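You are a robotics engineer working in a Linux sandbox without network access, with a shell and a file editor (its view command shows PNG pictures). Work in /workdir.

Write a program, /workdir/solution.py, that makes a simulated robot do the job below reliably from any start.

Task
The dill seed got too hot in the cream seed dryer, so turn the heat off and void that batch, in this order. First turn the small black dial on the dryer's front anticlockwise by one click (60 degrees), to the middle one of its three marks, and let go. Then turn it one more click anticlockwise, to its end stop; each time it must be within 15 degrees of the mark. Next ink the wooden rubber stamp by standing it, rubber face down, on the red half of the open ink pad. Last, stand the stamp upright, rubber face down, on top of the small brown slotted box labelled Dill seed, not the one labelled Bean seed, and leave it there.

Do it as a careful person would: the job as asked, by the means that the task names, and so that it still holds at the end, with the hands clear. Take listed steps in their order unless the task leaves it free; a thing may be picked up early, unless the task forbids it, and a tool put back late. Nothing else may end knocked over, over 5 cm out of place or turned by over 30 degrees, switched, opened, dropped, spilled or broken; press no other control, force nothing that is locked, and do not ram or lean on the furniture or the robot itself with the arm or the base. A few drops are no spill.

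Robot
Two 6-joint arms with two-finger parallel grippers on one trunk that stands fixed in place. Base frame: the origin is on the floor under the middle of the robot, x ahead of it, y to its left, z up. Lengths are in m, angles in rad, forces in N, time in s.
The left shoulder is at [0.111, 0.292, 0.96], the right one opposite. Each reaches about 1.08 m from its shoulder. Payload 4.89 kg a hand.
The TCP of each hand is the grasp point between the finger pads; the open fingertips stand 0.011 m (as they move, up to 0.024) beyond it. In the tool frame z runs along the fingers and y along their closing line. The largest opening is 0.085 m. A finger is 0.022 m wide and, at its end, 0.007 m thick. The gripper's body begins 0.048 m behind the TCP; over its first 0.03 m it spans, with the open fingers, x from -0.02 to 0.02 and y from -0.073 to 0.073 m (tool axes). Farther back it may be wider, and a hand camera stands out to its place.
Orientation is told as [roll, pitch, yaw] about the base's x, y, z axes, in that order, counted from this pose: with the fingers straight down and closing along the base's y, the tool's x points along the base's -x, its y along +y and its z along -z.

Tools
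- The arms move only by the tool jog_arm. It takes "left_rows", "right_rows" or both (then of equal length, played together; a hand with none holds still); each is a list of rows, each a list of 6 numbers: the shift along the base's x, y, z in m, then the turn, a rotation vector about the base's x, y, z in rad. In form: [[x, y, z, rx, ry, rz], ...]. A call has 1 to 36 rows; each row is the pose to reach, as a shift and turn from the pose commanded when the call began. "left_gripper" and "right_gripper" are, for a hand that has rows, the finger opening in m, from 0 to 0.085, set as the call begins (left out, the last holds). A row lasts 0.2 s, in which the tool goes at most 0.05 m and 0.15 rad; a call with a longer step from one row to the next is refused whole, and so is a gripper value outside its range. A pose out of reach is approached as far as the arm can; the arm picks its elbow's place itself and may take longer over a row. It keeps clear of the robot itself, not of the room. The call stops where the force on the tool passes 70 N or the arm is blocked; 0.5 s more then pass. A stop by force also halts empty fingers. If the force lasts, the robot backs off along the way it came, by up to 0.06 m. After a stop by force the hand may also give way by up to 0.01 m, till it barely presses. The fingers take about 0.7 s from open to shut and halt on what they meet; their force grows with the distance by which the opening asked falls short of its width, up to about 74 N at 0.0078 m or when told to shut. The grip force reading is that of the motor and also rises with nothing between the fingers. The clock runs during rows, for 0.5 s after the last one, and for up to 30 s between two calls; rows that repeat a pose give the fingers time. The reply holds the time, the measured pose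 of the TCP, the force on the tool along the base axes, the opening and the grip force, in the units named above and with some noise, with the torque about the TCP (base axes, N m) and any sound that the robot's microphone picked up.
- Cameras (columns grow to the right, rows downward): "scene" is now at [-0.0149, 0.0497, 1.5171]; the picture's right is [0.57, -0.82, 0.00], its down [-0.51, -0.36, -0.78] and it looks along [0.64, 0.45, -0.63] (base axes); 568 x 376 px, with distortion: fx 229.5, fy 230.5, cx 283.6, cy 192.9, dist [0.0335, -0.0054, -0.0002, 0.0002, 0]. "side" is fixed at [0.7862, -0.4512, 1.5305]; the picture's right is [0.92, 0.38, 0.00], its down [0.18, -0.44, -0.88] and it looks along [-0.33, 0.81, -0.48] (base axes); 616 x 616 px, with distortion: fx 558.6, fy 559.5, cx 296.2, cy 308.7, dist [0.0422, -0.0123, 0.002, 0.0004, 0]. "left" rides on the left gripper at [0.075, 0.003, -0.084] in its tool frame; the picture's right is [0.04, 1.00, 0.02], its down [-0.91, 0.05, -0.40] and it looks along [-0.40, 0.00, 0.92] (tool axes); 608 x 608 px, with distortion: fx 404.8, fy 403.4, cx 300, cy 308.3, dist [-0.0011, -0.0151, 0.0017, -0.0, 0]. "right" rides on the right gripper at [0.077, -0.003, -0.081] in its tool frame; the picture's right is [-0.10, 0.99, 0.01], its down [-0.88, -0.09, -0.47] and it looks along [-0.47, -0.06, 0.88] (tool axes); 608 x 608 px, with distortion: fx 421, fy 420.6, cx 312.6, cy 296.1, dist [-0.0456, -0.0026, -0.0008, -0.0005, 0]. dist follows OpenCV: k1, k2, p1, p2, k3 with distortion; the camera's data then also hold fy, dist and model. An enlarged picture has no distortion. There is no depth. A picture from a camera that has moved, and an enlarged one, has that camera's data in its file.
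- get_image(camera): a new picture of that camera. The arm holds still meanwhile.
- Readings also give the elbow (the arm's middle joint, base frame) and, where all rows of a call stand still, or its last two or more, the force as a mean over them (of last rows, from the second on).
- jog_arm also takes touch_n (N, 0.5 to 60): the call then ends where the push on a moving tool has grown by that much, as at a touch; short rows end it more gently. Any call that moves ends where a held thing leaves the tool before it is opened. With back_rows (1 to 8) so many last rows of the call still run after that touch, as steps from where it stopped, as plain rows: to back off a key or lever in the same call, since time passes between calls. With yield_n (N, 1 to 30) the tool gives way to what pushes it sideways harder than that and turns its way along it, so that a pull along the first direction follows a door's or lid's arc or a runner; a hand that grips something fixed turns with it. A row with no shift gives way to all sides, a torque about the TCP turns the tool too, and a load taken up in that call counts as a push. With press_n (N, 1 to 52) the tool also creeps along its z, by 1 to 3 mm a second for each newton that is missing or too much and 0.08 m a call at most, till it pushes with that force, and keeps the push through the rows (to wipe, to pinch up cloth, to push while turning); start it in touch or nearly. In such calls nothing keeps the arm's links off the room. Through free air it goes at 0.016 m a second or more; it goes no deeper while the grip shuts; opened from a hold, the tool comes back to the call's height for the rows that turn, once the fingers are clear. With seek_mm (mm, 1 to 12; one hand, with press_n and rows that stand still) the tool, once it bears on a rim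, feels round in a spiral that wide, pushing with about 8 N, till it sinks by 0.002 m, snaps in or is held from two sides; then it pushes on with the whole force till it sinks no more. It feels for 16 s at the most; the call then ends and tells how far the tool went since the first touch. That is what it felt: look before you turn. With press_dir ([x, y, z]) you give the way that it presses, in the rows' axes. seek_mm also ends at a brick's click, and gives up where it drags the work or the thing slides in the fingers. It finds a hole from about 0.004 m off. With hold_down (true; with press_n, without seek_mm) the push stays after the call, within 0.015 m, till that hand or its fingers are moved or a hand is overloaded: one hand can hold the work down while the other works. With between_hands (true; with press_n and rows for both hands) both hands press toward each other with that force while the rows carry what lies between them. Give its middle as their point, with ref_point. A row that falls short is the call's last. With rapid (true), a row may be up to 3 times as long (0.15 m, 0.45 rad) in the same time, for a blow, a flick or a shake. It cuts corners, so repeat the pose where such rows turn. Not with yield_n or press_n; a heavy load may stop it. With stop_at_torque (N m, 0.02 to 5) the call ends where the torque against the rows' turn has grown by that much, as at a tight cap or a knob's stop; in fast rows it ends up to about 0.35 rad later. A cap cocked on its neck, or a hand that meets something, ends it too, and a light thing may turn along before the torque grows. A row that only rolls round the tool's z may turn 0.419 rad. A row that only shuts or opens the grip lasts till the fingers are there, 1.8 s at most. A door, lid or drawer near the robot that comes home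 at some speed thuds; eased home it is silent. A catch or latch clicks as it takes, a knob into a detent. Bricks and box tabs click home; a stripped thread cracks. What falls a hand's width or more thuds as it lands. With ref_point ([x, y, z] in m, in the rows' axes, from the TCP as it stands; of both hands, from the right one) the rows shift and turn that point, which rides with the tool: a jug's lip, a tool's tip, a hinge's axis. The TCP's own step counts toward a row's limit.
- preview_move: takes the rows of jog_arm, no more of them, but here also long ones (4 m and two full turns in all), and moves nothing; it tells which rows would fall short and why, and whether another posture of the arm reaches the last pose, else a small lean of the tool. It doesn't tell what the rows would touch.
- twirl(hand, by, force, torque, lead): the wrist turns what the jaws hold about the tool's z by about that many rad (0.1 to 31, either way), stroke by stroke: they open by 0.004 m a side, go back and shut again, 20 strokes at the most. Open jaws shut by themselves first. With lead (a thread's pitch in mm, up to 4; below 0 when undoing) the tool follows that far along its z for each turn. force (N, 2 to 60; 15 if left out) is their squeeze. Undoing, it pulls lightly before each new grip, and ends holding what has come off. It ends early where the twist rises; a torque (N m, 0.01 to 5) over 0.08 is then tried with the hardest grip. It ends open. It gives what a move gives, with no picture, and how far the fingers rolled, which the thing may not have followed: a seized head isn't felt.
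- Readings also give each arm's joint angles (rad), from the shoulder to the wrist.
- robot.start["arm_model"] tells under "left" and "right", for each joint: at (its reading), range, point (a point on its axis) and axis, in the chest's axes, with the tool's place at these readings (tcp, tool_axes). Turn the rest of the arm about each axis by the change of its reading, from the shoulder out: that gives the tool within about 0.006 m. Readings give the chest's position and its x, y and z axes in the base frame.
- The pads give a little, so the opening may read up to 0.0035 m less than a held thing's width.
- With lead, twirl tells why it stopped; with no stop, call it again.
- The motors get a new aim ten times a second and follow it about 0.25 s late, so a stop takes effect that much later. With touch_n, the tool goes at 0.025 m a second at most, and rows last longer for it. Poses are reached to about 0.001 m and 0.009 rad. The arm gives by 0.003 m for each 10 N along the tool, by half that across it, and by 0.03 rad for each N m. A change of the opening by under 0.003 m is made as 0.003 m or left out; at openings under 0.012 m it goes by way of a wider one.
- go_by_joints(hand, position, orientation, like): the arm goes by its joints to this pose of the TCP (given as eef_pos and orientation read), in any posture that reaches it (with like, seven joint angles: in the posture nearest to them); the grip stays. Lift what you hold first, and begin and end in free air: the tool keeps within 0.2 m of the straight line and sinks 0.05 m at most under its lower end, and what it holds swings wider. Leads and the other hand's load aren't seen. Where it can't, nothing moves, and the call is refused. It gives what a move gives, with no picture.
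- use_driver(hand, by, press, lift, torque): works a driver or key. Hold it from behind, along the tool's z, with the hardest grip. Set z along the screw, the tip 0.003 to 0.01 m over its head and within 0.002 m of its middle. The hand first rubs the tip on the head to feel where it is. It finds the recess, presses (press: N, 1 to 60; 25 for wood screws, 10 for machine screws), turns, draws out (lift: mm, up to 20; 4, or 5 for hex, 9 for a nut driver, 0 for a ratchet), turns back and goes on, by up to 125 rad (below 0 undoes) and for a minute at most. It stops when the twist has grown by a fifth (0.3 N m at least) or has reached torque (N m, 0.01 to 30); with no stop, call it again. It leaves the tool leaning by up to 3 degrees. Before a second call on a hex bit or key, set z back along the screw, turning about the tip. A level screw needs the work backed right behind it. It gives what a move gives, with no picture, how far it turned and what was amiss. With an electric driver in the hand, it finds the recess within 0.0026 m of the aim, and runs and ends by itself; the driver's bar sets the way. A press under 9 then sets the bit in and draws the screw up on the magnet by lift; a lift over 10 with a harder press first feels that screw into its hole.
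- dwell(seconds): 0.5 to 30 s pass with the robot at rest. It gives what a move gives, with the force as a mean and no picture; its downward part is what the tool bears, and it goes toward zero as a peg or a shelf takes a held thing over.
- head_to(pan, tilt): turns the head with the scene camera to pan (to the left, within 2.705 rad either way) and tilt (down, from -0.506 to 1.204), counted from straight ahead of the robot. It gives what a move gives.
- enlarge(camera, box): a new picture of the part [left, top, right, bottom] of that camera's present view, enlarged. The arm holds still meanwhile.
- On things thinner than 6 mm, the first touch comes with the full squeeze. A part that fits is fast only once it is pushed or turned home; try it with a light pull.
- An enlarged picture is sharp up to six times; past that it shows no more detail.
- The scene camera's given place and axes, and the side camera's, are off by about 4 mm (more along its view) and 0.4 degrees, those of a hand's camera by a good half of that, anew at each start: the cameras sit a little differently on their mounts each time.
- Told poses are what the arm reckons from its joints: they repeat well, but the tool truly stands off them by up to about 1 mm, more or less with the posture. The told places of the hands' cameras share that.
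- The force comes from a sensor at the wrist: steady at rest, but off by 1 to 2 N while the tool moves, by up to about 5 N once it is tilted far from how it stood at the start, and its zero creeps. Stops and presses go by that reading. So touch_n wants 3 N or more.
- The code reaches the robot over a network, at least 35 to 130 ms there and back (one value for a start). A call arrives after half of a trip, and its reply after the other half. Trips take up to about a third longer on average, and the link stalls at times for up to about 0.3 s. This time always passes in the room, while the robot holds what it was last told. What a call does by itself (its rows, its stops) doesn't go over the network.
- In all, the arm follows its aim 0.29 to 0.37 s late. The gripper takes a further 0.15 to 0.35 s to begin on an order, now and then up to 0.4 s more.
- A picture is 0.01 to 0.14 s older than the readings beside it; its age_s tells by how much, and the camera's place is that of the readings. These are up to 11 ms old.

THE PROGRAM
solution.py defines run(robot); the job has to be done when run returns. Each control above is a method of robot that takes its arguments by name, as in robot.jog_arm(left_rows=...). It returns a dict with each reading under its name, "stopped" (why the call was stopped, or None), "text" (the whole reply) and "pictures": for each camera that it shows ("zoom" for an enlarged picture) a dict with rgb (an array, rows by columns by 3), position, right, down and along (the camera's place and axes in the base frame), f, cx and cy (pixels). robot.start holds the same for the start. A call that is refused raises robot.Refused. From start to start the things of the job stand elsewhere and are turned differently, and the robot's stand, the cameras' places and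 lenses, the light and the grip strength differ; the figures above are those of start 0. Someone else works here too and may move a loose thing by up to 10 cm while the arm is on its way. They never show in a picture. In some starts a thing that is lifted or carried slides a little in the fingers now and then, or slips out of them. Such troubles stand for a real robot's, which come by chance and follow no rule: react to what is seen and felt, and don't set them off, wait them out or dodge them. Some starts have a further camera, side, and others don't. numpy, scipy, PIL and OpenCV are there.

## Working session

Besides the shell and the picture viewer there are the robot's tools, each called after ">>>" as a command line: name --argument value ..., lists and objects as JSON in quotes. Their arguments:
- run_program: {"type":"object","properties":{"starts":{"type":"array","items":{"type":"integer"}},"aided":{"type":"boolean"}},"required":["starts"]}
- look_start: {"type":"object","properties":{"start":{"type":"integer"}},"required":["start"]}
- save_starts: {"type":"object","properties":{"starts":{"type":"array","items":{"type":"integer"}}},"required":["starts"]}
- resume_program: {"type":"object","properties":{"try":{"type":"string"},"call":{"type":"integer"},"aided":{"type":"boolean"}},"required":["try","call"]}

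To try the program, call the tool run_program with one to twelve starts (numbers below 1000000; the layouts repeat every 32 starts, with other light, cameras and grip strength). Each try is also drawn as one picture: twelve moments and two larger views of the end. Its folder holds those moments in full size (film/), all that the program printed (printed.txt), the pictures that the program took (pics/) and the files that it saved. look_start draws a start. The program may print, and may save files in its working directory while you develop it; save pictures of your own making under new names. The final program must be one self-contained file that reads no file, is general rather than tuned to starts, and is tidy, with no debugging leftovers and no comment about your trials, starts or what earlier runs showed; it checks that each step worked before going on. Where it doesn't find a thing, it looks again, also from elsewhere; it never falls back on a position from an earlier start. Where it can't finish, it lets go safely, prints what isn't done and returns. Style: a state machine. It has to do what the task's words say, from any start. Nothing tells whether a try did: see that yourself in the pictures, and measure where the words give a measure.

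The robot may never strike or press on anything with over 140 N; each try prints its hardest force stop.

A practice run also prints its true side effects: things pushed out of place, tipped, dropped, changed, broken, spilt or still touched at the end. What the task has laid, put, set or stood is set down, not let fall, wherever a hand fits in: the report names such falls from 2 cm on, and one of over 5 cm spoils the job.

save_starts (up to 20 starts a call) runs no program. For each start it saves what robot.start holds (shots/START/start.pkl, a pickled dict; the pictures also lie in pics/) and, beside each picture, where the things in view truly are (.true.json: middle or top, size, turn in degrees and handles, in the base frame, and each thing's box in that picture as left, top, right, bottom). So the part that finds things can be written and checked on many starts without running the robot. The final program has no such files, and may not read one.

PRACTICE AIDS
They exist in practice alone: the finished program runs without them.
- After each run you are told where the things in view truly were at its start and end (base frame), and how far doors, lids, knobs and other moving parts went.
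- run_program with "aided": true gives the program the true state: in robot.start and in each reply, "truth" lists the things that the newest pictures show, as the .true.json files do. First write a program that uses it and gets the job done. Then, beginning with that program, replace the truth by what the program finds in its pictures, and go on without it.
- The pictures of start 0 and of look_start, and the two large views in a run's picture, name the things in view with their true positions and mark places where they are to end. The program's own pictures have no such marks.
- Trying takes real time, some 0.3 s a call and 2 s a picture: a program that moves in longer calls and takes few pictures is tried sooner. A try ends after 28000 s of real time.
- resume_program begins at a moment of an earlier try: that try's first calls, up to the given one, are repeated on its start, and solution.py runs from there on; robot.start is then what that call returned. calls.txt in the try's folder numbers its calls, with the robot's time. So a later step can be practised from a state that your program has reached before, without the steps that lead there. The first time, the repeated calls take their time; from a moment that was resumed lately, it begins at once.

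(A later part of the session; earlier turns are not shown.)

```bash
cd /workdir && cat parts/3_*.py parts/4_*.py
```

```text
# ------------------------------------------------------------------ the stamp

# The stamp's frame lies at the middle of its ball: z away from the rubber, x along the block.
STAMP_SEEN = 0.41
BALL_RADIUS = 0.0157
BALL_OVER_FOOT = 0.0625
FOOT = -BALL_OVER_FOOT * Z
BLOCK_MIDDLE, BLOCK_HALF = np.array([0, 0, -0.0513]), np.array([0.0305, 0.0155, 0.0078])
RUBBER_CORNERS = corners([-0.029, 0.029], [-0.014, 0.014], -BALL_OVER_FOOT)
BLOCK_CORNERS = BLOCK_MIDDLE + BLOCK_HALF * corners(*[[-1, 1]] * 3)
HANDLE_CONES = np.array([[[14.3, -7], [7.2, -26]], [[7.2, -26], [8.9, -42]]]) * MM  # radius, z
HANDLE_BALLS = np.array([[15.7, 0], [11.6, -12], [8.4, -21], [7.6, -31], [8.3, -39]]) * MM


def block_edges():
    """Points on the block's edges, with the normals of the two faces that meet there."""
    rows = []
    for first, second, along in ((X, Y, Z), (Y, Z, X), (Z, X, Y)):
        half = BLOCK_HALF @ along - 0.003
        for a, b, offset in corners([-1, 1], [-1, 1], np.linspace(-half, half, int(half / 0.0022) + 1)):
            point = BLOCK_MIDDLE + BLOCK_HALF * (a * first + b * second) + offset * along
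            rows.append((point, a * first, b * second))
    return np.swapaxes(rows, 0, 1)


EDGE_POINTS, *EDGE_FACES = block_edges()


def stamp_outline(eyes):
    """The stamp's edges as seen from places in its frame: points, tangents and weights."""
    eyes = eyes[:, None]
    toward = unit(eyes)
    across = unit(np.cross(toward, Z + 1e-3 * X))
    angles = np.linspace(0, 2 * np.pi, 26, endpoint=False)[:, None]
    normals = np.cos(angles) * across + np.sin(angles) * np.cross(across, toward)
    normals = unit(normals + toward * BALL_RADIUS / length(eyes)[..., None])
    parts = [(BALL_RADIUS * normals, np.cross(normals, toward), normals[..., 2] > -0.42)]

    for ((r0, z0), (r1, z1)), side in itertools.product(HANDLE_CONES, (-1, 1)):
        slope = (r1 - r0) / (z1 - z0)
        cosine = (r0 + slope * (eyes[..., 2] - z0)) / (length(eyes[..., :2]) + 1e-9)
        angle = np.arctan2(eyes[..., 1], eyes[..., 0]) + side * np.arccos(np.clip(cosine, -1, 1))
        outward = np.cos(angle)[..., None] * X + np.sin(angle)[..., None] * Y
        run = (r1 - r0) * outward + (z1 - z0) * Z
        points = r0 * outward + z0 * Z + np.linspace(0.1, 0.9, 5)[:, None] * run
        parts.append((points, np.repeat(unit(run), 5, 1), np.repeat(abs(cosine) < 1, 5, 1)))

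    faces = sum((dot(eyes - EDGE_POINTS, normal) > 0).astype(int) for normal in EDGE_FACES)
    shape = faces.shape + (3,)
    parts.append((np.broadcast_to(EDGE_POINTS, shape), np.broadcast_to(np.cross(*EDGE_FACES), shape),
                  np.array([0, 1, 0.35])[faces]))

    points, tangents, weights = (np.concatenate(column, 1) for column in zip(*parts))
    sight = unit(eyes - points)
    for radius, height in HANDLE_BALLS:
        to_ball = height * Z - points
        ahead = dot(to_ball, sight)
        weights[(ahead > 0.004) & (dot(to_ball, to_ball) - ahead ** 2 < (radius - MM / 2) ** 2)] = 0
    walls = [(BLOCK_MIDDLE + side * (BLOCK_HALF - MM) - points) / (sight + 1e-9) for side in (-1, 1)]
    enter, leave = np.minimum(*walls).max(-1), np.maximum(*walls).min(-1)
    weights[(enter < leave) & (leave > 0)] = 0
    return points, tangents, weights * length(np.cross(tangents, sight))


class StampView:
    """The edges that a view shows round one place, sharp and blurred."""

    REACH, RESOLUTION = 0.11, 0.0005

    def __init__(self, view, place):
        self.view = view
        pixel = length(place - view.camera.at) / view.focal[0]
        self.zoom = pixel / self.RESOLUTION
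        self.origin = (view.project(place) - self.REACH / pixel).astype(np.float32)
        steps = np.arange(2 * self.REACH / self.RESOLUTION) / self.zoom
        pixels = (np.dstack(np.meshgrid(steps, steps)) + self.origin).astype(np.float32)
        rgb = sample(blur(view.rgb, max(0.5 / self.zoom, 0.3)), pixels)
        in_sight = cv2.erode(sample(view.open, pixels), np.ones((5, 5)))[..., None]
        sharp = edge_field(rgb, max(1.3, 0.8 * self.zoom)) * in_sight
        self.fields = {False: np.dstack([sharp, in_sight]),
                       True: np.dstack([blur(sharp, 3.0), in_sight])}

    def support(self, poses, rough):
        """For a batch of poses, by handle and block: how much outline lies on edges, and in sight."""
        eyes = np.einsum("ni,nij->nj", self.view.camera.at - poses.at, poses.axes)
        points, tangents, weights = stamp_outline(eyes)
        pixels = self.view.project(poses.place(points))
        edges = sample(self.fields[rough], (pixels - self.origin) * np.float32(self.zoom))
        on_edges = agreement(edges, self.view.project(poses.place(points + MM * tangents)) - pixels)
        parts = [0, weights.shape[1] - len(EDGE_POINTS)]
        return [np.add.reduceat(weights * share, parts, 1) for share in (on_edges, edges[..., 2])]


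def stamp_score(stamp_views, poses, rough=False):
    on_edges, in_sight = np.sum([view.support(poses, rough) for view in stamp_views], 0)
    shares = on_edges / (in_sight + 6 * np.sqrt(len(stamp_views)))
    return (shares.sum(1) + shares.min(1)) / 3


def fit_stamp(stamp_views, guess, shift=0.004, swing=0.15):
    """Refine the stamp's pose, which is off by about this shift and swing; gives (pose, score)."""
    spread = np.repeat([shift, swing], 3)

    def poses(rows):
        return Pose(guess.at + rows[..., :3], turn(rows[..., 3:]) @ guess.axes)

    def score(rows, rough=False):
        doubt = 0.01 * np.square(rows / spread).sum(1)
        return stamp_score(stamp_views, poses(rows), rough) - doubt / (1 + rough)

    row, _ = climb(lambda rows: score(rows, True), np.zeros(6), 0.6 * spread, rounds=10, count=70)
    row, fit = climb(score, row, np.repeat([0.0007, 0.03], 3), rounds=10, count=70)
    return poses(row), fit


def stamp_attitudes():
    """Axes spread over the ways in which the stamp can stand, lean or lie."""
    attitudes = []
    for tilt in np.arange(0, 131, 10) * DEG:
        for heading in np.linspace(0, 2 * np.pi, int(1 + 48 * np.sin(tilt)), endpoint=False):
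            spins = np.arange(0, 180, 15 if tilt else 5) * DEG
            attitudes.append(turn(heading * Z) @ turn(tilt * Y) @ turn(np.outer(spins, Z)))
    return np.concatenate(attitudes)


ATTITUDES = stamp_attitudes()


def stamp_at_ball(views, ball):
    """The stamp's likeliest pose with its ball about here; gives (pose, score)."""
    stamp_views = [StampView(view, ball) for view in views]
    scores = stamp_score(stamp_views, Pose(np.tile(ball, (len(ATTITUDES), 1)), ATTITUDES), True)
    upright = ATTITUDES[:, 2, 2] > 0.999
    picks = [np.argmax(scores + upright)]
    for _ in range(3):
        alike = abs(dot(ATTITUDES[:, :, 0], ATTITUDES[picks[-1], :, 0])) > 0.85
        scores[alike & (dot(ATTITUDES[:, :, 2], ATTITUDES[picks[-1], :, 2]) > 0.94)] = -1
        picks.append(scores.argmax())
    return best_of(fit_stamp(stamp_views, Pose(ball, ATTITUDES[pick])) for pick in picks)


def ball_scores(view, places):
    """How much each place looks like the stamp's wooden ball, and whether it is in sight.

    The picture is redrawn stereographically, so that a ball is round anywhere in it.
    """
    toward = unit(places.mean((0, 1, 2)) - view.camera.at)
    across = unit(np.cross(view.camera.axes[:, 1], toward))
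    frame = Pose(view.camera.at, np.column_stack([across, np.cross(toward, across), toward]))
    local = frame.local(places).reshape(len(places), -1, 3)
    distance = length(local)
    flat = local[..., :2] / (distance + local[..., 2])[..., None]
    radii = BALL_RADIUS / (distance + local[..., 2])
    gain = 13 / np.median(radii)
    low, high = flat.min((0, 1)) - 2 * radii.max(), flat.max((0, 1)) + 2 * radii.max()
    u, v = np.meshgrid(*(np.arange(a, b, 1 / gain) for a, b in zip(low, high)))
    pixels = view.project(frame.place(np.dstack([2 * u, 2 * v, 1 - u * u - v * v])))
    rgb = sample(blur(view.rgb, max(view.focal[0] / gain, 0.3)), pixels)
    in_sight = cv2.erode(sample(view.open, pixels), np.ones((5, 5)))
    field = edge_field(rgb, 0.9) * in_sight[..., None]
    red, green, blue = np.moveaxis(blur(rgb, 1.5), -1, 0)
    wooden = (red > 1.04 * green) & (red > 1.25 * blue) & (green - blue > 0.15 * (red - blue))
    wooden = np.minimum(2 * blur(wooden.astype(np.float32), 5), 1)

    spots = ((flat - low) * gain).astype(np.float32)
    radii = np.rint(radii * gain)
    scores = np.zeros(radii.shape, np.float32)
    for radius in np.unique(radii):
        x, y = np.meshgrid(*[np.arange(-radius - 2, radius + 3)] * 2)
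        ring = np.exp(-np.square(np.hypot(x, y) - radius))
        ring, angle = ring / ring.sum(), 2 * np.arctan2(y, x)
        roundness = (cv2.filter2D(field[..., 0], -1, ring * np.cos(angle))
                     + cv2.filter2D(field[..., 1], -1, ring * np.sin(angle)))
        scores += (radii == radius) * sample(roundness * wooden, spots)
    shape = places.shape[:3]
    return scores.reshape(shape), sample(blur(in_sight, 8), spots).reshape(shape)


def find_stamp(views, middle, half):
    """Search two or more views of the bench within half of a middle pose; gives (pose, score)."""
    places = middle.place(lattice(*(np.arange(-h, h, 0.002) for h in half),
                                  np.arange(0.012, 0.1, 0.004)))
    each, in_sight = np.swapaxes([ball_scores(view, places) for view in views], 0, 1)
    scores = np.sort(each, 0)[-2] + each.sum(0) / (in_sight.sum(0) + 1)
    balls = [index for index in peaks(scores, 6, 8) if scores[index] > 0.6 * scores.max()]
    return best_of(stamp_at_ball(views, places[index]) for index in balls)


def hide_stamp(view, stamp):
    view.hide(stamp.place(BLOCK_MIDDLE + 1.15 * (BLOCK_CORNERS - BLOCK_MIDDLE)))
    rim = unit(corners(*[[-1, -0.4, 0.4, 1]] * 3))
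    view.hide(stamp.place(np.vstack([(r + MM) * rim + z * Z for r, z in HANDLE_BALLS[[0, -1]]])))


def settled(stamp, bench):
    """A stamp at rest that looks nearly upright is upright, and its ball isn't sunk in the bench."""
    stamp = stamp.shifted(max(bench.at[2] + BALL_RADIUS - stamp.at[2], 0) * Z)
    return Pose.level(stamp.at, stamp.yaw) if stamp.tilt < 12 * DEG else stamp


def stands_on(stamp, top, half):
    rubber = top.local(stamp.place(RUBBER_CORNERS))
    return stamp.tilt < DEG and (abs(rubber) < [*half, 0.009]).all()


def slide_in(views, held):
    """The held stamp's new pose if the views clearly show one, else None; all in the tool's frame."""
    stamp_views = [StampView(view, held.at) for view in views]
    _, steady = fit_stamp(stamp_views, held, 0.003, 0.04)
    shifts, spins = np.random.default_rng(0).normal(size=(2, 5000, 3))
    slides = Pose(held.at + shifts * [0.003, 0.001, 0.004], turn(spins * [0.15, 0.35, 0.2]) @ held.axes)
    picks = np.argsort(-stamp_score(stamp_views, slides, True))[:3]
    slid, score = best_of(fit_stamp(stamp_views, Pose(slides.at[pick], slides.axes[pick])) for pick in picks)
    return slid if score > max(steady + 0.1, STAMP_SEEN) else None


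# ------------------------------------------------------------------ the arms

DOWN = np.diag([-1.0, 1.0, -1.0])
WIDE_OPEN = 0.085
LINK_RADIUS = 0.075
HAND_BALLS = np.array([[0, 0, -0.09, 0.05], [0, 0, -0.13, 0.053], [0, 0, -0.18, 0.06],
                       [0, 0, -0.24, LINK_RADIUS], [0.08, 0, -0.1, 0.036],
                       [-0.045, 0, -0.105, 0.034]])  # x, y, z and radius, with a margin

FINGER_EDGES = np.array([[[11, 1.3, -5], [11, 1.3, -35]], [[11, 7.5, -5], [11, 7.5, -35]],
                      [[-11, 0, -5], [-11, 0, -35]], [[-6, 0, 0], [6, 0, 0]],
                      [[11, 2.3, -37.5], [11, 6.5, -37.5]]]) * MM  # from the tip of a finger's inside


class Setback(Exception):
    """A step didn't work out; the text tells what was seen or felt."""


def tool_axes(orientation):
    return Rotation.from_euler("xyz", orientation).as_matrix() @ DOWN


def lean_and_twist(axes):
    """A tool's attitude as a lean about the base's x and y, after a twist about the upright."""
    lean = unit(np.cross(axes[:, 2], Z)) * np.arccos(np.clip(-axes[2, 2], -1, 1))
    return lean + bearing(turn(-lean) @ -axes[:, 0]) * Z


def glide(start, goals, stride, swing):
    """Evenly spaced tool poses through the goals. The twist never wraps, so nor does the wrist."""
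    poses = []
    for here, there in zip([start, *goals], goals):
        first, last = lean_and_twist(here.axes), lean_and_twist(there.axes)
        angle = length((last - first)[:2]) + abs((last - first)[2])
        count = int(max(length(there.at - here.at) / stride, angle / swing)) + 1
        for part in np.arange(1, count + 1) / count:
            *lean, twist = first + part * (last - first)
            poses.append(Pose(here.at + part * (there.at - here.at), turn([*lean, 0]) @ turn(twist * Z) @ DOWN))
    return poses


def fingertip_reach(opening):
    """How far the fingertips stand beyond the TCP."""
    return np.interp(opening, [0, 0.03, 0.05, 0.07, 0.085], [0.0245, 0.023, 0.0205, 0.016, 0.011])


def hide_fingers(view, tool, opening):
    tip, gap = fingertip_reach(opening), opening / 2
    for side in (-1, 1):
        pad = corners([-0.014, 0.014], [gap - 0.002, gap + 0.016], [tip + 0.002, tip - 0.04])
        link = np.vstack([corners([-0.021, 0.021], [gap - 0.001, gap + 0.034], tip - 0.04),
                          corners([-0.021, 0.021], [0.008, 0.07], -0.075)])
        view.hide(tool.place(pad * [1, side, 1]))
        view.hide(tool.place(link * [1, side, 1]))
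    view.hide(tool.place(corners([-0.02, 0.02], [-0.04, 0.04], [-0.046, -0.08])))


def camera_offset(view, tool, opening):
    """How far a hand's camera sits from its told place, in tool axes; gives (offset, score).

    It is told by where the edges of the finger pads appear in the picture.
    """
    ends = FINGER_EDGES + [0, opening / 2, fingertip_reach(opening)]
    starts, ends = np.swapaxes(np.vstack([ends, ends * [1, -1, 1]]), 0, 1)
    points = np.linspace(starts, ends, 12).reshape(-1, 3)
    steps = np.tile(MM * unit(ends - starts), (12, 1))
    sharp = edge_field(view.rgb, 1.2)

    def score(offsets, field=sharp):
        pixels, ahead = (view.project(tool.place(part - offsets[:, None])) for part in (points, points + steps))
        return agreement(sample(field, pixels), ahead - pixels).mean(1)

    trials = corners(*[np.arange(-10.5, 11, 0.75) * MM] * 3)
    return climb(score, trials[score(trials, blur(sharp, 1.2)).argmax()], [0.0004] * 3, rounds=8)


def hand_balls(opening):
    """Balls that cover the hand, in its frame: rows of x, y, z and radius."""
    tip, gap = fingertip_reach(opening), opening / 2
    finger = np.array([[0.011, gap, tip, 0.004], [0.011, gap + 0.007, tip, 0.004],
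                       [0.008, gap + 0.008, tip - 0.02, 0.011], [0.008, gap + 0.016, tip - 0.045, 0.02],
                       [0.008, 0.055, -0.06, 0.024]])
    return np.vstack([HAND_BALLS] + [finger * [x, y, 1, 1] for x in (-1, 1) for y in (-1, 1)])


class Room:
    """What the arms keep clear of, as blocks that are given by two opposite corners."""

    # These count from the bench's top under the dial, in the dryer's axes.
    FIXTURES = {"bench": ((-0.2, -1.6, -0.2), (0.5, 0.5, 0)),
                "dryer": ((0, -0.27, 0), (0.3, 0.06, 0.287)),
                "dryer's handle": ((-0.04, -0.25, 0.06), (0, -0.22, 0.17)),
                "low machines": ((0.075, -0.8, 0), (0.4, -0.27, 0.07)),
                "tall machines": ((0.04, -1.6, 0), (0.4, -0.82, 0.25)),
                "shelf": ((0.17, -1.6, 0.45), (0.5, 0.5, 1.2)),
                "wall": ((0.35, -1.6, 0), (0.5, 0.5, 1.2))}

    def __init__(self, bench, pad, boxes):
        self.blocks = [(bench, *block) for block in self.FIXTURES.values() if bench]
        self.blocks += [(box, (*-BOX_HALF, -BOX_HEIGHT), (*BOX_HALF, 0)) for box in boxes if box]
        if pad:
            self.blocks.append((pad, (*-PAD_HALF, -PAD_HEIGHT), (*PAD_HALF, 0)))

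    def gaps(self, points):
        """The distance of each point from the nearest block."""
        gaps = np.full(points.shape[:-1], np.inf)
        for frame, low, high in self.blocks:
            local = frame.local(points)
            gaps = np.minimum(gaps, length(local - np.clip(local, low, high)))
        return gaps

    def fits_hand(self, tools, opening, spare=False):
        balls = hand_balls(opening)
        gaps = self.gaps(np.array([tool.place(balls[:, :3]) for tool in tools]))
        return (gaps > balls[:, 3] * (1.1 if spare else 0.9)).all()


class Linkage:
    """An arm's joints, from the model that the robot gives of itself."""

    def __init__(self, readings, side):
        model = readings["arm_model"][side]
        chest = Pose(np.array(readings["chest position"]), np.array(readings["chest axes"]).T)
        self.used = length(np.array(model["axis"])) > 0
        self.zero, self.limits, points, axes = (np.array(model[key])[self.used]
                                                for key in ("at", "range", "point", "axis"))
        self.points, self.axes = chest.place(points), unit(axes @ chest.axes.T)
        self.tool = chest @ Pose(np.array(model["tcp"]), np.array(model["tool_axes"]).T)

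    def forward(self, angles):
        """The tool's pose, and a point on each joint's axis and that axis."""
        link, points, axes = Pose(np.zeros(3), np.eye(3)), [], []
        for point, axis, spin in zip(self.points, self.axes, turn(self.axes * (angles - self.zero)[:, None])):
            points.append(link.place(point))
            axes.append(link.axes @ axis)
            link = link @ Pose(point - spin @ point, spin)
        return link @ self.tool, np.array(points), np.array(axes)

    def solve(self, angles, goal, spare):
        """The nearest angles for a pose; None if it is out of reach or near a limit or a dead point."""
        margin, agility = (0.35, 0.06) if spare else (0.08, 0.03)
        for _ in range(15):
            tool, points, axes = self.forward(angles)
            miss = np.concatenate([goal.at - tool.at, 0.3 * turn_between(tool.axes, goal.axes)])
            jacobian = np.hstack([np.cross(axes, tool.at - points), 0.3 * axes]).T
            if length(miss) < MM:
                free = np.minimum(angles - self.limits[:, 0], self.limits[:, 1] - angles).min() > margin
                return angles if free and np.linalg.svd(jacobian)[1][-1] > agility else None
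            change = np.linalg.lstsq(jacobian, miss, rcond=1e-3)[0]
            angles = angles + change * min(1, 0.4 / abs(change).max())
        return None


class Arm:
    """One arm with its hand and camera."""

    ROWS = 34

    def __init__(self, robot, side):
        self.robot, self.side, self.readings = robot, side, robot.start
        self.linkage = Linkage(robot.start, side)
        self.rest = Pose(np.array([0.38, 0.55 if side == "left" else -0.55, 1.3]), DOWN)
        self.camera_fit = np.zeros(3), 0.55  # the best (offset, score) so far

    def reading(self, name):
        return np.array(self.readings[f"{self.side}_{name}"], float)

    @property
    def tool(self):
        return Pose(self.reading("eef_pos"), tool_axes(self.reading("orientation")))

    @property
    def opening(self):
        return float(self.reading("opening"))

    def can_pass(self, goals, room, opening=WIDE_OPEN, spare=False):
        """Whether the arm gets through these poses clear of the room, if asked with some to spare."""
        poses = glide(self.tool, goals, 0.04, 0.3)
        if not room.fits_hand(poses, opening, spare):
            return False
        angles = self.reading("joint angles")[self.linkage.used]
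        for pose in poses:
            angles = self.linkage.solve(angles, pose, spare)
            if angles is None:
                return False
            joints = self.linkage.forward(angles)[1][2:5]
            if room.gaps(np.linspace(joints[:-1], joints[1:], 6)).min() < LINK_RADIUS:
                return False
        return True

    def follow(self, poses, opening=None, **options):
        """Play the poses as rows and let the arm settle; gives why it was stopped, or None."""
        if opening is not None:
            options[f"{self.side}_gripper"] = opening
        for first in range(0, len(poses), self.ROWS):
            tool = self.tool
            rows = [np.concatenate([pose.at - tool.at, turn_between(tool.axes, pose.axes)]).tolist()
                    for pose in poses[first:first + self.ROWS]]
            self.readings = self.robot.jog_arm(**{f"{self.side}_rows": rows + rows[-1:] * 2}, **options)
            if self.readings["stopped"]:
                return self.readings["stopped"]
        return None

    def move(self, *goals, stride=0.04, swing=0.13, **options):
        """Move through free air; any stop or shortfall is a setback."""
        stopped = self.follow(glide(self.tool, goals, stride, swing), **options)
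        if stopped or length(self.tool.at - goals[-1].at) > 0.006:
            raise Setback(f"the {self.side} arm didn't get there ({stopped or 'it fell short'})")

    def carry(self, goals):
        """Move gently with a load; gives why it was stopped, or None."""
        return self.follow(glide(self.tool, goals, 0.01, 0.08))

    def feel_toward(self, goal, stride, **options):
        """Move slowly till the hand touches something or arrives; gives whether it touched."""
        return bool(self.follow(glide(self.tool, [goal], stride, 0.05), touch_n=4, **options))

    def set_opening(self, opening):
        self.follow([self.tool], opening)

    def look(self):
        view = View(self.robot.get_image(camera=self.side)["pictures"][self.side])
        if self.opening > WIDE_OPEN - 0.002 and self.camera_fit[1] < 0.7:
            self.camera_fit = best_of([self.camera_fit, camera_offset(view, self.tool, self.opening)])
        return self.corrected(view)

    def look_closer(self, view, points):
        """An enlarged picture of some points in the present view, or None if it lacks them."""
        pixels = view.project(points)
        box = np.array([pixels.min(0) - 12, pixels.max(0) + 12], int)
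        if (box < 0).any() or (box >= view.size).any():
            return None
        reply = self.robot.enlarge(camera=self.side, box=box.ravel().tolist())
        return self.corrected(View(reply["pictures"]["zoom"]))

    def corrected(self, view):
        view.camera = view.camera.shifted(self.tool.axes @ self.camera_fit[0])
        hide_fingers(view, self.tool, self.opening)
        return view
```

```bash
cd /workdir && cat parts/5_*.py parts/6_*.py
```

```text
# ------------------------------------------------------------------ planning the stamp's way

AROUND_BALL, ON_BALL = 0.052, 0.020  # openings
APPROACH = 0.05
CARRY_HEIGHT = BOX_HEIGHT + 0.015


def strain(axes, bench):
    """How far a tool's attitude is from upright, with its camera toward the robot."""
    *lean, twist = lean_and_twist(axes)
    return (length(lean) / (25 * DEG)) ** 2 + (wrap(twist - bench.yaw) / (80 * DEG)) ** 2


def grips(stamp):
    """Each (tool pose, cost) that takes the ball with the closing line square to the handle."""
    heading = bearing(stamp.axes[:, 2]) if stamp.tilt > 0.01 else stamp.yaw
    handle = turn(heading * Z) @ turn(stamp.tilt * Y)
    for lean, spin in itertools.product(range(-90, 91, 15), range(0, 360, 15)):
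        tool = Pose(stamp.at, handle @ tool_axes([0, lean * DEG, spin * DEG]))
        yield from ((tool.backed(0.009), 0), (tool.backed(0.014), 1.5))


def last_poses(held, top, bench):
    """Each (tool pose, cost) that stands the held stamp in the middle of a top, at best lengthwise.

    The hand may lean far out over the bench's edge, but not along the bench, where things stand.
    """
    for about, askew in itertools.product((0, 180), (0, -12, 12, -35, 35, -60, 60, 90)):
        tool = Pose.level(top.at - FOOT, top.yaw + (about + askew) * DEG) @ held.inverse()
        if abs(tool.axes[:, 2] @ bench.axes[:, 1]) < 0.65:
            yield tool, strain(tool.axes, bench) + min((askew / 15) ** 2, 4)


def carry_path(start, end, held, bench):
    """Tool poses that lift the stamp just clear of the boxes and bring it over its stand."""
    underside = np.vstack([RUBBER_CORNERS, BLOCK_CORNERS, 0.022 * np.eye(3), -0.022 * np.eye(3)])
    poses = []
    for tool in [start] + glide(start, [end], 0.04, 0.25):
        lowest = (tool @ held).place(underside)[:, 2].min()
        poses.append(tool.shifted((bench.at[2] + CARRY_HEIGHT - lowest) * Z))
    return poses


def approach_path(grip):
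    return [grip.backed(APPROACH).shifted(0.05 * Z), grip.backed(APPROACH)]


def plan_pick(arms, stamp, top, bench, room):
    """The easiest (arm, tool pose) to take the stamp with and stand it on a top.

    The first arm is preferred.
    """
    options = []
    for grip, grip_cost in grips(stamp):
        if grip.axes[2, 2] < -0.45 and room.fits_hand([grip], AROUND_BALL):
            for end, end_cost in last_poses(grip.inverse() @ stamp, top, bench):
                cost = grip_cost + strain(grip.axes, bench) + end_cost
                options += [(cost + 2 * rank, arm, grip, end) for rank, arm in enumerate(arms)]
    options.sort(key=lambda option: option[0])
    reachable = {}
    for spare, (_, arm, grip, end) in itertools.product((True, False), options):
        way, key = [*approach_path(grip), grip], (spare, arm, grip)
        if key not in reachable:
            reachable[key] = arm.can_pass(way, room, AROUND_BALL, spare)
        if reachable[key] and room.fits_hand([end], AROUND_BALL, spare):
            way += [*carry_path(grip, end, grip.inverse() @ stamp, bench), end, end.backed(APPROACH)]
            if arm.can_pass(way, room, AROUND_BALL, spare):
                return arm, grip
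    raise Setback("there is no free way to take the stamp and stand it")


def plan_carry(arm, held, top, bench, room):
    """The easiest (path, last tool pose) that stands the held stamp on a top."""
    ends = sorted(last_poses(held, top, bench),
                  key=lambda end: end[1] + length(turn_between(arm.tool.axes, end[0].axes)) / 2)
    for end, _ in ends:
        path = carry_path(arm.tool, end, held, bench)
        if arm.can_pass([*path, end, end.backed(APPROACH)], room, arm.opening):
            return path, end
    raise Setback("there is no free way to stand the stamp as it is held")


# ------------------------------------------------------------------ the job

class Step(enum.Enum):
    """What the task asks for, in its order."""
    FIRST_CLICK = "turn the dial to its middle mark"
    SECOND_CLICK = "turn the dial to its end stop"
    INK = "ink the stamp on the pad"
    VOID = "stand the stamp on the Dill seed box"


class State(enum.Enum):
    """Each state is the method of Job with its name, which gives the next state."""
    FIND_DRYER = enum.auto()
    MEASURE_DIAL = enum.auto()
    CHECK_DIAL = enum.auto()
    TURN_DIAL = enum.auto()
    SURVEY_BENCH = enum.auto()
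    READ_LABELS = enum.auto()
    CHECK_STAMP = enum.auto()
    PICK_STAMP = enum.auto()
    CARRY_STAMP = enum.auto()
    CHECK_LOAD = enum.auto()
    FIND_TARGET = enum.auto()
    STAND_STAMP = enum.auto()
    RECOVER = enum.auto()
    WITHDRAW = enum.auto()
    END = enum.auto()


class Job:
    MARKS = {Step.FIRST_CLICK: 0.0, Step.SECOND_CLICK: -60 * DEG}
    MOST_SETBACKS, MOST_STATES = 14, 160

    def __init__(self, robot):
        self.robot = robot
        self.arms = [Arm(robot, "left"), Arm(robot, "right")]  # the first is at work
        self.todo = list(Step)
        self.dryer = self.dial_angle = self.slant = None
        self.tops = {}  # where the stamp is to stand, by step
        self.other_boxes = []
        self.stamp = self.taken_at = None
        self.held = None  # the stamp's pose in the tool's frame, while it is in the hand

    def run(self):
        state, setbacks = State.FIND_DRYER, 0
        for count in itertools.count():
            try:
                following = getattr(self, state.name.lower())()
            except (Setback, self.robot.Refused) as setback:
                print(f"Setback in {state.name}: {setback}")
                setbacks += 1
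                following = State.END if state is State.WITHDRAW else State.RECOVER
            if following is State.END:
                break
            worn_out = setbacks > self.MOST_SETBACKS or count > self.MOST_STATES
            state = State.WITHDRAW if worn_out else following
        print("Not done: " + "; ".join(step.value for step in self.todo) if self.todo else "The job is done.")

    # -------------------------------------------------------------- states: the dial

    def find_dryer(self):
        for view in self.room_views():
            dryer, score = find_panel(view)
            if score > 0.6:
                self.dryer = dryer
                return State.MEASURE_DIAL
        print("The dryer is nowhere to be seen.")
        return State.WITHDRAW

    def measure_dial(self):
        looks = self.choose_dial_arm()
        self.arm.move(looks[0], opening=WIDE_OPEN)
        views = [self.arm.look()]
        dryer, score = fit_panel(views[0], self.dryer)
        if score < 0.5:
            dryer, score = find_panel(views[0])
        if score < 0.5:
            raise Setback("the hand's camera doesn't see the dryer's panel")
        self.dryer = dryer
        for pose in self.dial_looks()[1:]:
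            self.arm.move(pose)
            views.append(self.arm.look())
        self.dryer, _ = fit_dial(views, self.dryer, None, 0.002)
        angle = self.pointer_in(views[-1])
        self.dryer, score = fit_dial(views, self.dryer, angle, 0.0007)
        if score < 0.55:
            raise Setback("the pictures don't agree on where the dial is")
        return State.CHECK_DIAL

    def check_dial(self):
        self.dial_angle = self.pointer_in(self.arm.look())
        if abs(self.dial_angle - self.MARKS[self.todo[0]]) < 10 * DEG:
            self.tick_off()
        if self.todo[0] in self.MARKS:
            return State.TURN_DIAL
        self.park(self.arm)
        return State.SURVEY_BENCH

    def turn_dial(self):
        start, mark = self.dial_angle, self.MARKS[self.todo[0]]
        self.arm.move(self.at_dial(start, 0.03), opening=0.025)
        if self.arm.feel_toward(self.at_dial(start), 0.004):
            raise Setback("the fingers met something on the way round the dial")
        self.arm.set_opening(0.003)
        if not 0.004 < self.arm.opening < 0.011:
            raise Setback("the fingers didn't close on the dial's bar")
        angles = np.linspace(start, mark, int(abs(mark - start) / (4 * DEG)) + 2)
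        stopped = self.arm.follow([self.at_dial(angle) for angle in angles], touch_n=25)
        self.arm.set_opening(0.03)
        self.arm.move(self.arm.tool.backed(0.04), stride=0.015, opening=WIDE_OPEN)
        if stopped:
            raise Setback("the dial pushed back")
        return State.CHECK_DIAL

    # -------------------------------------------------------------- states: the stamp

    def survey_bench(self):
        self.tops, self.other_boxes, self.stamp = {}, [], None
        self.work_with(min(self.arms, key=lambda arm: length(arm.rest.at - self.bench.place([0, -0.58, 0]))))
        pads, boxes, half = [], [], np.array([0.17, 0.42])
        for middle, views in self.bench_views():
            if self.stamp is None:
                stamp, score = find_stamp(views, middle, half)
                self.stamp = settled(stamp, self.bench) if score > STAMP_SEEN else None
            if self.stamp:
                for view in views:
                    hide_stamp(view, self.stamp)
            pads = pads or find_tops(PAD, views, middle.shifted(PAD_HEIGHT * Z), half)
            boxes = apart(boxes + find_tops(BOX, views, middle.shifted(BOX_HEIGHT * Z), half), 0.065)
            if self.stamp and pads and len(boxes) > 1:
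                break
        if not (self.stamp and pads and boxes):
            raise Setback("the stamp, the ink pad and the boxes are not all to be seen")
        self.tops[Step.INK], self.other_boxes = pads[0][0], [box for box, _ in boxes[:2]]
        return State.READ_LABELS

    def read_labels(self):
        """Of two boxes, one label is enough, as the stamp may cover the other."""
        names = [self.label_of(box) for box in self.other_boxes]
        for index, name in enumerate(names):
            others = names[:index] + names[index + 1:]
            if (name == "Dill" and "Dill" not in others) or (name is None and others == ["Bean"]):
                self.tops[Step.VOID] = self.other_boxes.pop(index)
                return State.CHECK_STAMP
        raise Setback(f"the boxes' labels read {names}")

    def check_stamp(self):
        middle = Pose(np.append(self.stamp.at[:2], self.bench.at[2]), self.bench.axes)
        views = list(itertools.islice(self.views_of(middle.at + 0.05 * Z, 0.15), 3))
        if len(views) < 2:
            raise Setback("the hand can't get a good look at the stamp")
        stamp, score = find_stamp(views, middle, np.array([0.14, 0.14]))
        if score < STAMP_SEEN:
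            raise Setback("the stamp is not where it was last seen")
        moved, self.stamp = length(stamp.at - self.stamp.at), settled(stamp, self.bench)
        if moved > 0.06:
            return State.CHECK_STAMP
        if self.way_to_go < 0.06:
            if not self.spot_target(views):
                raise Setback("the top under the stamp is not where it was")
            if stands_on(self.stamp, self.target, PAD_HALF if self.inking else BOX_HALF):
                self.tick_off()
        return State.PICK_STAMP if self.todo else State.WITHDRAW

    def pick_stamp(self):
        arm, grip = plan_pick(self.arms, self.stamp, self.target, self.bench, self.room)
        self.work_with(arm)
        arm.move(*approach_path(grip), opening=AROUND_BALL)
        if not self.stamp_in_place():
            return State.CHECK_STAMP
        if arm.feel_toward(grip, 0.004):
            if length(arm.tool.at - grip.at) > 0.005:
                raise Setback("the fingers met something on the way round the ball")
            arm.move(arm.tool.shifted(0.003 * Z))
        if not self.stamp_in_place():
            self.let_go()
            return State.CHECK_STAMP
        arm.set_opening(ON_BALL)
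        if abs(arm.opening - 2 * BALL_RADIUS) > 0.005:
            raise Setback("the fingers didn't close on the ball")
        self.held, self.taken_at = arm.tool.inverse() @ self.stamp, arm.tool
        return State.CARRY_STAMP

    def carry_stamp(self):
        """Go one leg of the way, so that a slide in the fingers is seen in good time."""
        path, _ = plan_carry(self.arm, self.held, self.target, self.bench, self.room)
        self.carry([pose for pose in path if length((pose.at - path[0].at)[:2]) < 0.13])
        return State.CHECK_LOAD

    def check_load(self):
        """A slide counts only if it shows against several backgrounds."""
        views = []
        for view in self.views_with_load([0], [0, -0.4, 0.4]):
            view.camera = self.arm.tool.inverse() @ view.camera
            views.append(view)
            slid = slide_in(views, self.held)
            if not slid:
                break
        if slid:
            print("The stamp has slid in the fingers.")
            self.held, self.stamp = slid, self.arm.tool @ slid
        return State.FIND_TARGET if self.way_to_go < 0.03 else State.CARRY_STAMP

    def find_target(self):
        """See that the top is under the stamp, or look round for it from higher and higher."""
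        if length(lean_and_twist(self.arm.tool.axes)[:2]) > 35 * DEG:
            return State.STAND_STAMP  # the camera can't see below, so the touch has to tell
        for view in self.views_with_load([0, 0.08, 0.16], [0, -1.1, 1.1]):
            if self.spot_target([view]):
                return State.STAND_STAMP if self.way_to_go < 0.03 else State.CARRY_STAMP
        raise Setback("the top for the stamp is not to be seen")

    def stand_stamp(self):
        path, end = plan_carry(self.arm, self.held, self.target, self.bench, self.room)
        self.carry(path)
        touched = self.arm.feel_toward(end.shifted(-0.02 * Z), 0.0015)
        self.note_load()
        self.spot_target([self.arm.look()])
        if self.way_to_go > 0.015:
            return State.CARRY_STAMP
        if not touched or self.arm.tool.at[2] > end.at[2] + 0.014:
            raise Setback("the stamp didn't come to rest on the top")
        self.let_go()
        return State.CHECK_STAMP

    # -------------------------------------------------------------- states: backing out

    def recover(self):
        self.withdraw()
        if not self.todo:
            return State.END
        return State.FIND_DRYER if self.todo[0] in self.MARKS else State.SURVEY_BENCH

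    def withdraw(self):
        """Set a held stamp down where it was taken from, let go and move clear."""
        if self.has_load():
            self.arm.carry(carry_path(self.arm.tool, self.taken_at, self.held, self.bench))
        if self.has_load():
            self.arm.feel_toward(self.taken_at.shifted(-0.04 * Z), 0.002)
        if self.arm.opening < WIDE_OPEN - 0.01:
            self.let_go()
        self.park(self.arm)
        return State.END

    # -------------------------------------------------------------- what is known

    @property
    def arm(self):
        return self.arms[0]

    @property
    def bench(self):
        return self.dryer and self.dryer.shifted(-DIAL_OVER_BENCH * Z)

    @property
    def room(self):
        return Room(self.bench, self.tops.get(Step.INK), [self.tops.get(Step.VOID), *self.other_boxes])

    @property
    def inking(self):
        return self.todo[0] is Step.INK

    @property
    def target(self):
        return self.tops[self.todo[0]]

    @property
    def way_to_go(self):
        return length((self.stamp.at - self.target.at)[:2])

    def tick_off(self):
        print(f"Done: {self.todo.pop(0).value}.")

    # -------------------------------------------------------------- moving

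    def park(self, arm):
        if length(arm.tool.at - arm.rest.at) < 0.01:
            return
        if self.dryer is not None:
            rise = self.dryer.at[2] + 0.04 - arm.tool.at[2]
            if rise > 0:
                arm.follow(glide(arm.tool, [arm.tool.shifted(self.dryer.axes @ [-0.05, 0, rise])], 0.04, 0.13))
        arm.move(arm.rest, opening=WIDE_OPEN)

    def work_with(self, arm):
        self.arms.sort(key=lambda other: other is not arm)
        self.park(self.arms[1])

    def take_arm(self, goals):
        """Put an arm to work that can pass through the goals; gives whether there is one."""
        for arm in self.arms:
            if arm.can_pass(goals, self.room):
                self.work_with(arm)
                return True
        return False

    def let_go(self):
        self.held = None
        self.arm.set_opening(AROUND_BALL)
        self.arm.move(self.arm.tool.backed(APPROACH), stride=0.012)

    def has_load(self):
        return self.held is not None and self.arm.opening > ON_BALL + 0.002

    def note_load(self):
        if not self.has_load():
            raise Setback("the stamp has slipped out of the fingers")
        self.stamp = self.arm.tool @ self.held

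    def carry(self, goals):
        stopped = self.arm.carry(goals)
        self.note_load()
        if stopped:
            raise Setback(f"the stamp didn't get there ({stopped})")

    def at_dial(self, angle, back=0.0, slant=None):
        """The tool's pose with a corner of each pad on the dial's bar, or backed off from there."""
        axes = self.dryer.axes @ turn(angle * X) @ tool_axes([0, (slant or self.slant) - np.pi / 2, 0])
        return Pose(self.dryer.place([-0.0105, 0, 0]) - axes @ [-0.011, 0, 0.024 + back], axes)

    def choose_dial_arm(self):
        for self.slant in np.array([45, 35, 25]) * DEG:
            if self.take_arm(self.dial_looks() + [self.at_dial(a * DEG) for a in range(60, -61, -20)]):
                return self.dial_looks()
        raise Setback("neither arm reaches the dial")

    # -------------------------------------------------------------- looking

    def room_views(self):
        """Pictures from the head; from the hands, as an elbow may be in its way; then all round."""
        def head_view():
            return View(self.robot.get_image(camera="scene")["pictures"]["scene"])

        yield head_view()
        ahead = self.robot.start["head pan, tilt"][0]
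        for aside, arm in itertools.product((0.3, -0.5, 1.0), self.arms):
            here = arm.tool
            pose = Pose(here.at + 0.05 * Z, tool_axes([0, -50 * DEG, ahead + aside]))
            if arm.can_pass([pose], self.room):
                arm.move(pose)
                view = arm.look()
                arm.move(here)
                yield view
        for aside in (0.8, -0.8, 0):
            self.robot.head_to(pan=ahead + aside, tilt=0.55)
            yield head_view()

    def dial_looks(self):
        return [self.at_dial(0, 0.1, 50 * DEG)] + [self.at_dial(angle * DEG, 0.045) for angle in (-20, 25, 60)]

    def looking_at(self, place, distance, orientation):
        return Pose(place, self.bench.axes @ tool_axes(np.multiply(orientation, DEG))).backed(distance)

    def bench_views(self):
        """Each (middle, pictures) of a stretch of the bench: beside the dryer, then farther out."""
        for x, y, yaw in ((-0.04, -0.52, 0), (-0.04, -0.25, 30), (-0.04, -0.75, -30), (0.08, -0.58, 0)):
            views = []
            for aside in (0.17, 0, -0.17):
                pose = self.looking_at(self.bench.place([x - 0.03, y + aside, 0]), 0.29, (0, -14, yaw))
                if self.take_arm([pose]):
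                    self.arm.move(pose, opening=WIDE_OPEN)
                    views.append(self.arm.look())
            if len(views) > 1:
                yield self.bench @ Pose.level([x, y, 0], 0), views

    def views_of(self, place, distance):
        """Pictures of a place from one side after another."""
        for orientation in ((0, 0, 0), (-14, -12, -25), (14, -12, 25), (0, -25, 0), (-12, -30, 0),
                            (12, -30, 0), (0, -40, 0), (0, 20, 0)):
            pose = self.looking_at(place, distance, orientation)
            if self.arm.can_pass([pose], self.room, spare=True):
                self.arm.move(pose, opening=WIDE_OPEN)
                yield self.arm.look()

    def views_with_load(self, rises, twists):
        """Pictures from the hand that holds the stamp, raised and twisted by so much."""
        start = self.arm.tool
        for rise, twist in itertools.product(rises, twists):
            pose = Pose(start.at + rise * Z, turn(twist * Z) @ start.axes)
            if not rise and not twist:
                yield self.arm.look()
            elif self.arm.can_pass([pose], self.room, self.arm.opening):
                self.carry([pose])
                yield self.arm.look()

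    def pointer_in(self, view):
        angle, score = read_dial(view, self.dryer)
        if score < 0.6 or abs(angle) > 80 * DEG:
            raise Setback("the dial's pointer can't be read")
        return angle

    def label_in(self, view, box):
        closer = self.arm.look_closer(view, box.place(LABEL_CORNERS))
        if closer is None:
            return None
        hide_stamp(closer, self.stamp)
        return read_label(closer, box)

    def label_of(self, box):
        for view in self.views_of(box.at, 0.2):
            hide_stamp(view, self.stamp)
            top, score = fit_top(BOX, view, box)
            name = score > TOP_SEEN and self.label_in(view, top)
            if name:
                return name
        return None

    def spot_target(self, views):
        """Find the top for the stamp again; gives whether it is seen. A box elsewhere has to read Dill."""
        for view in views:
            hide_stamp(view, self.stamp)
        pattern = PAD if self.inking else BOX
        unmoved, score = best_of(fit_top(pattern, view, self.target) for view in views)
        fits = [(unmoved, score + 0.1), *find_tops(pattern, views, self.target, np.array([0.13, 0.13]))]
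        for top, score in apart(fits, 0.065):
            if score < TOP_SEEN or any(length(top.at - box.at) < 0.03 for box in self.other_boxes):
                continue
            if self.inking or length(top.at - self.target.at) < 0.04 or self.label_in(views[-1], top) == "Dill":
                self.tops[self.todo[0]] = top
                return True
        return False

    def stamp_in_place(self):
        stamp, score = fit_stamp([StampView(self.arm.look(), self.stamp.at)], self.stamp, 0.003, 0.04)
        return score > STAMP_SEEN and length(stamp.at - self.stamp.at) < 0.008


def run(robot):
    Job(robot).run()
```

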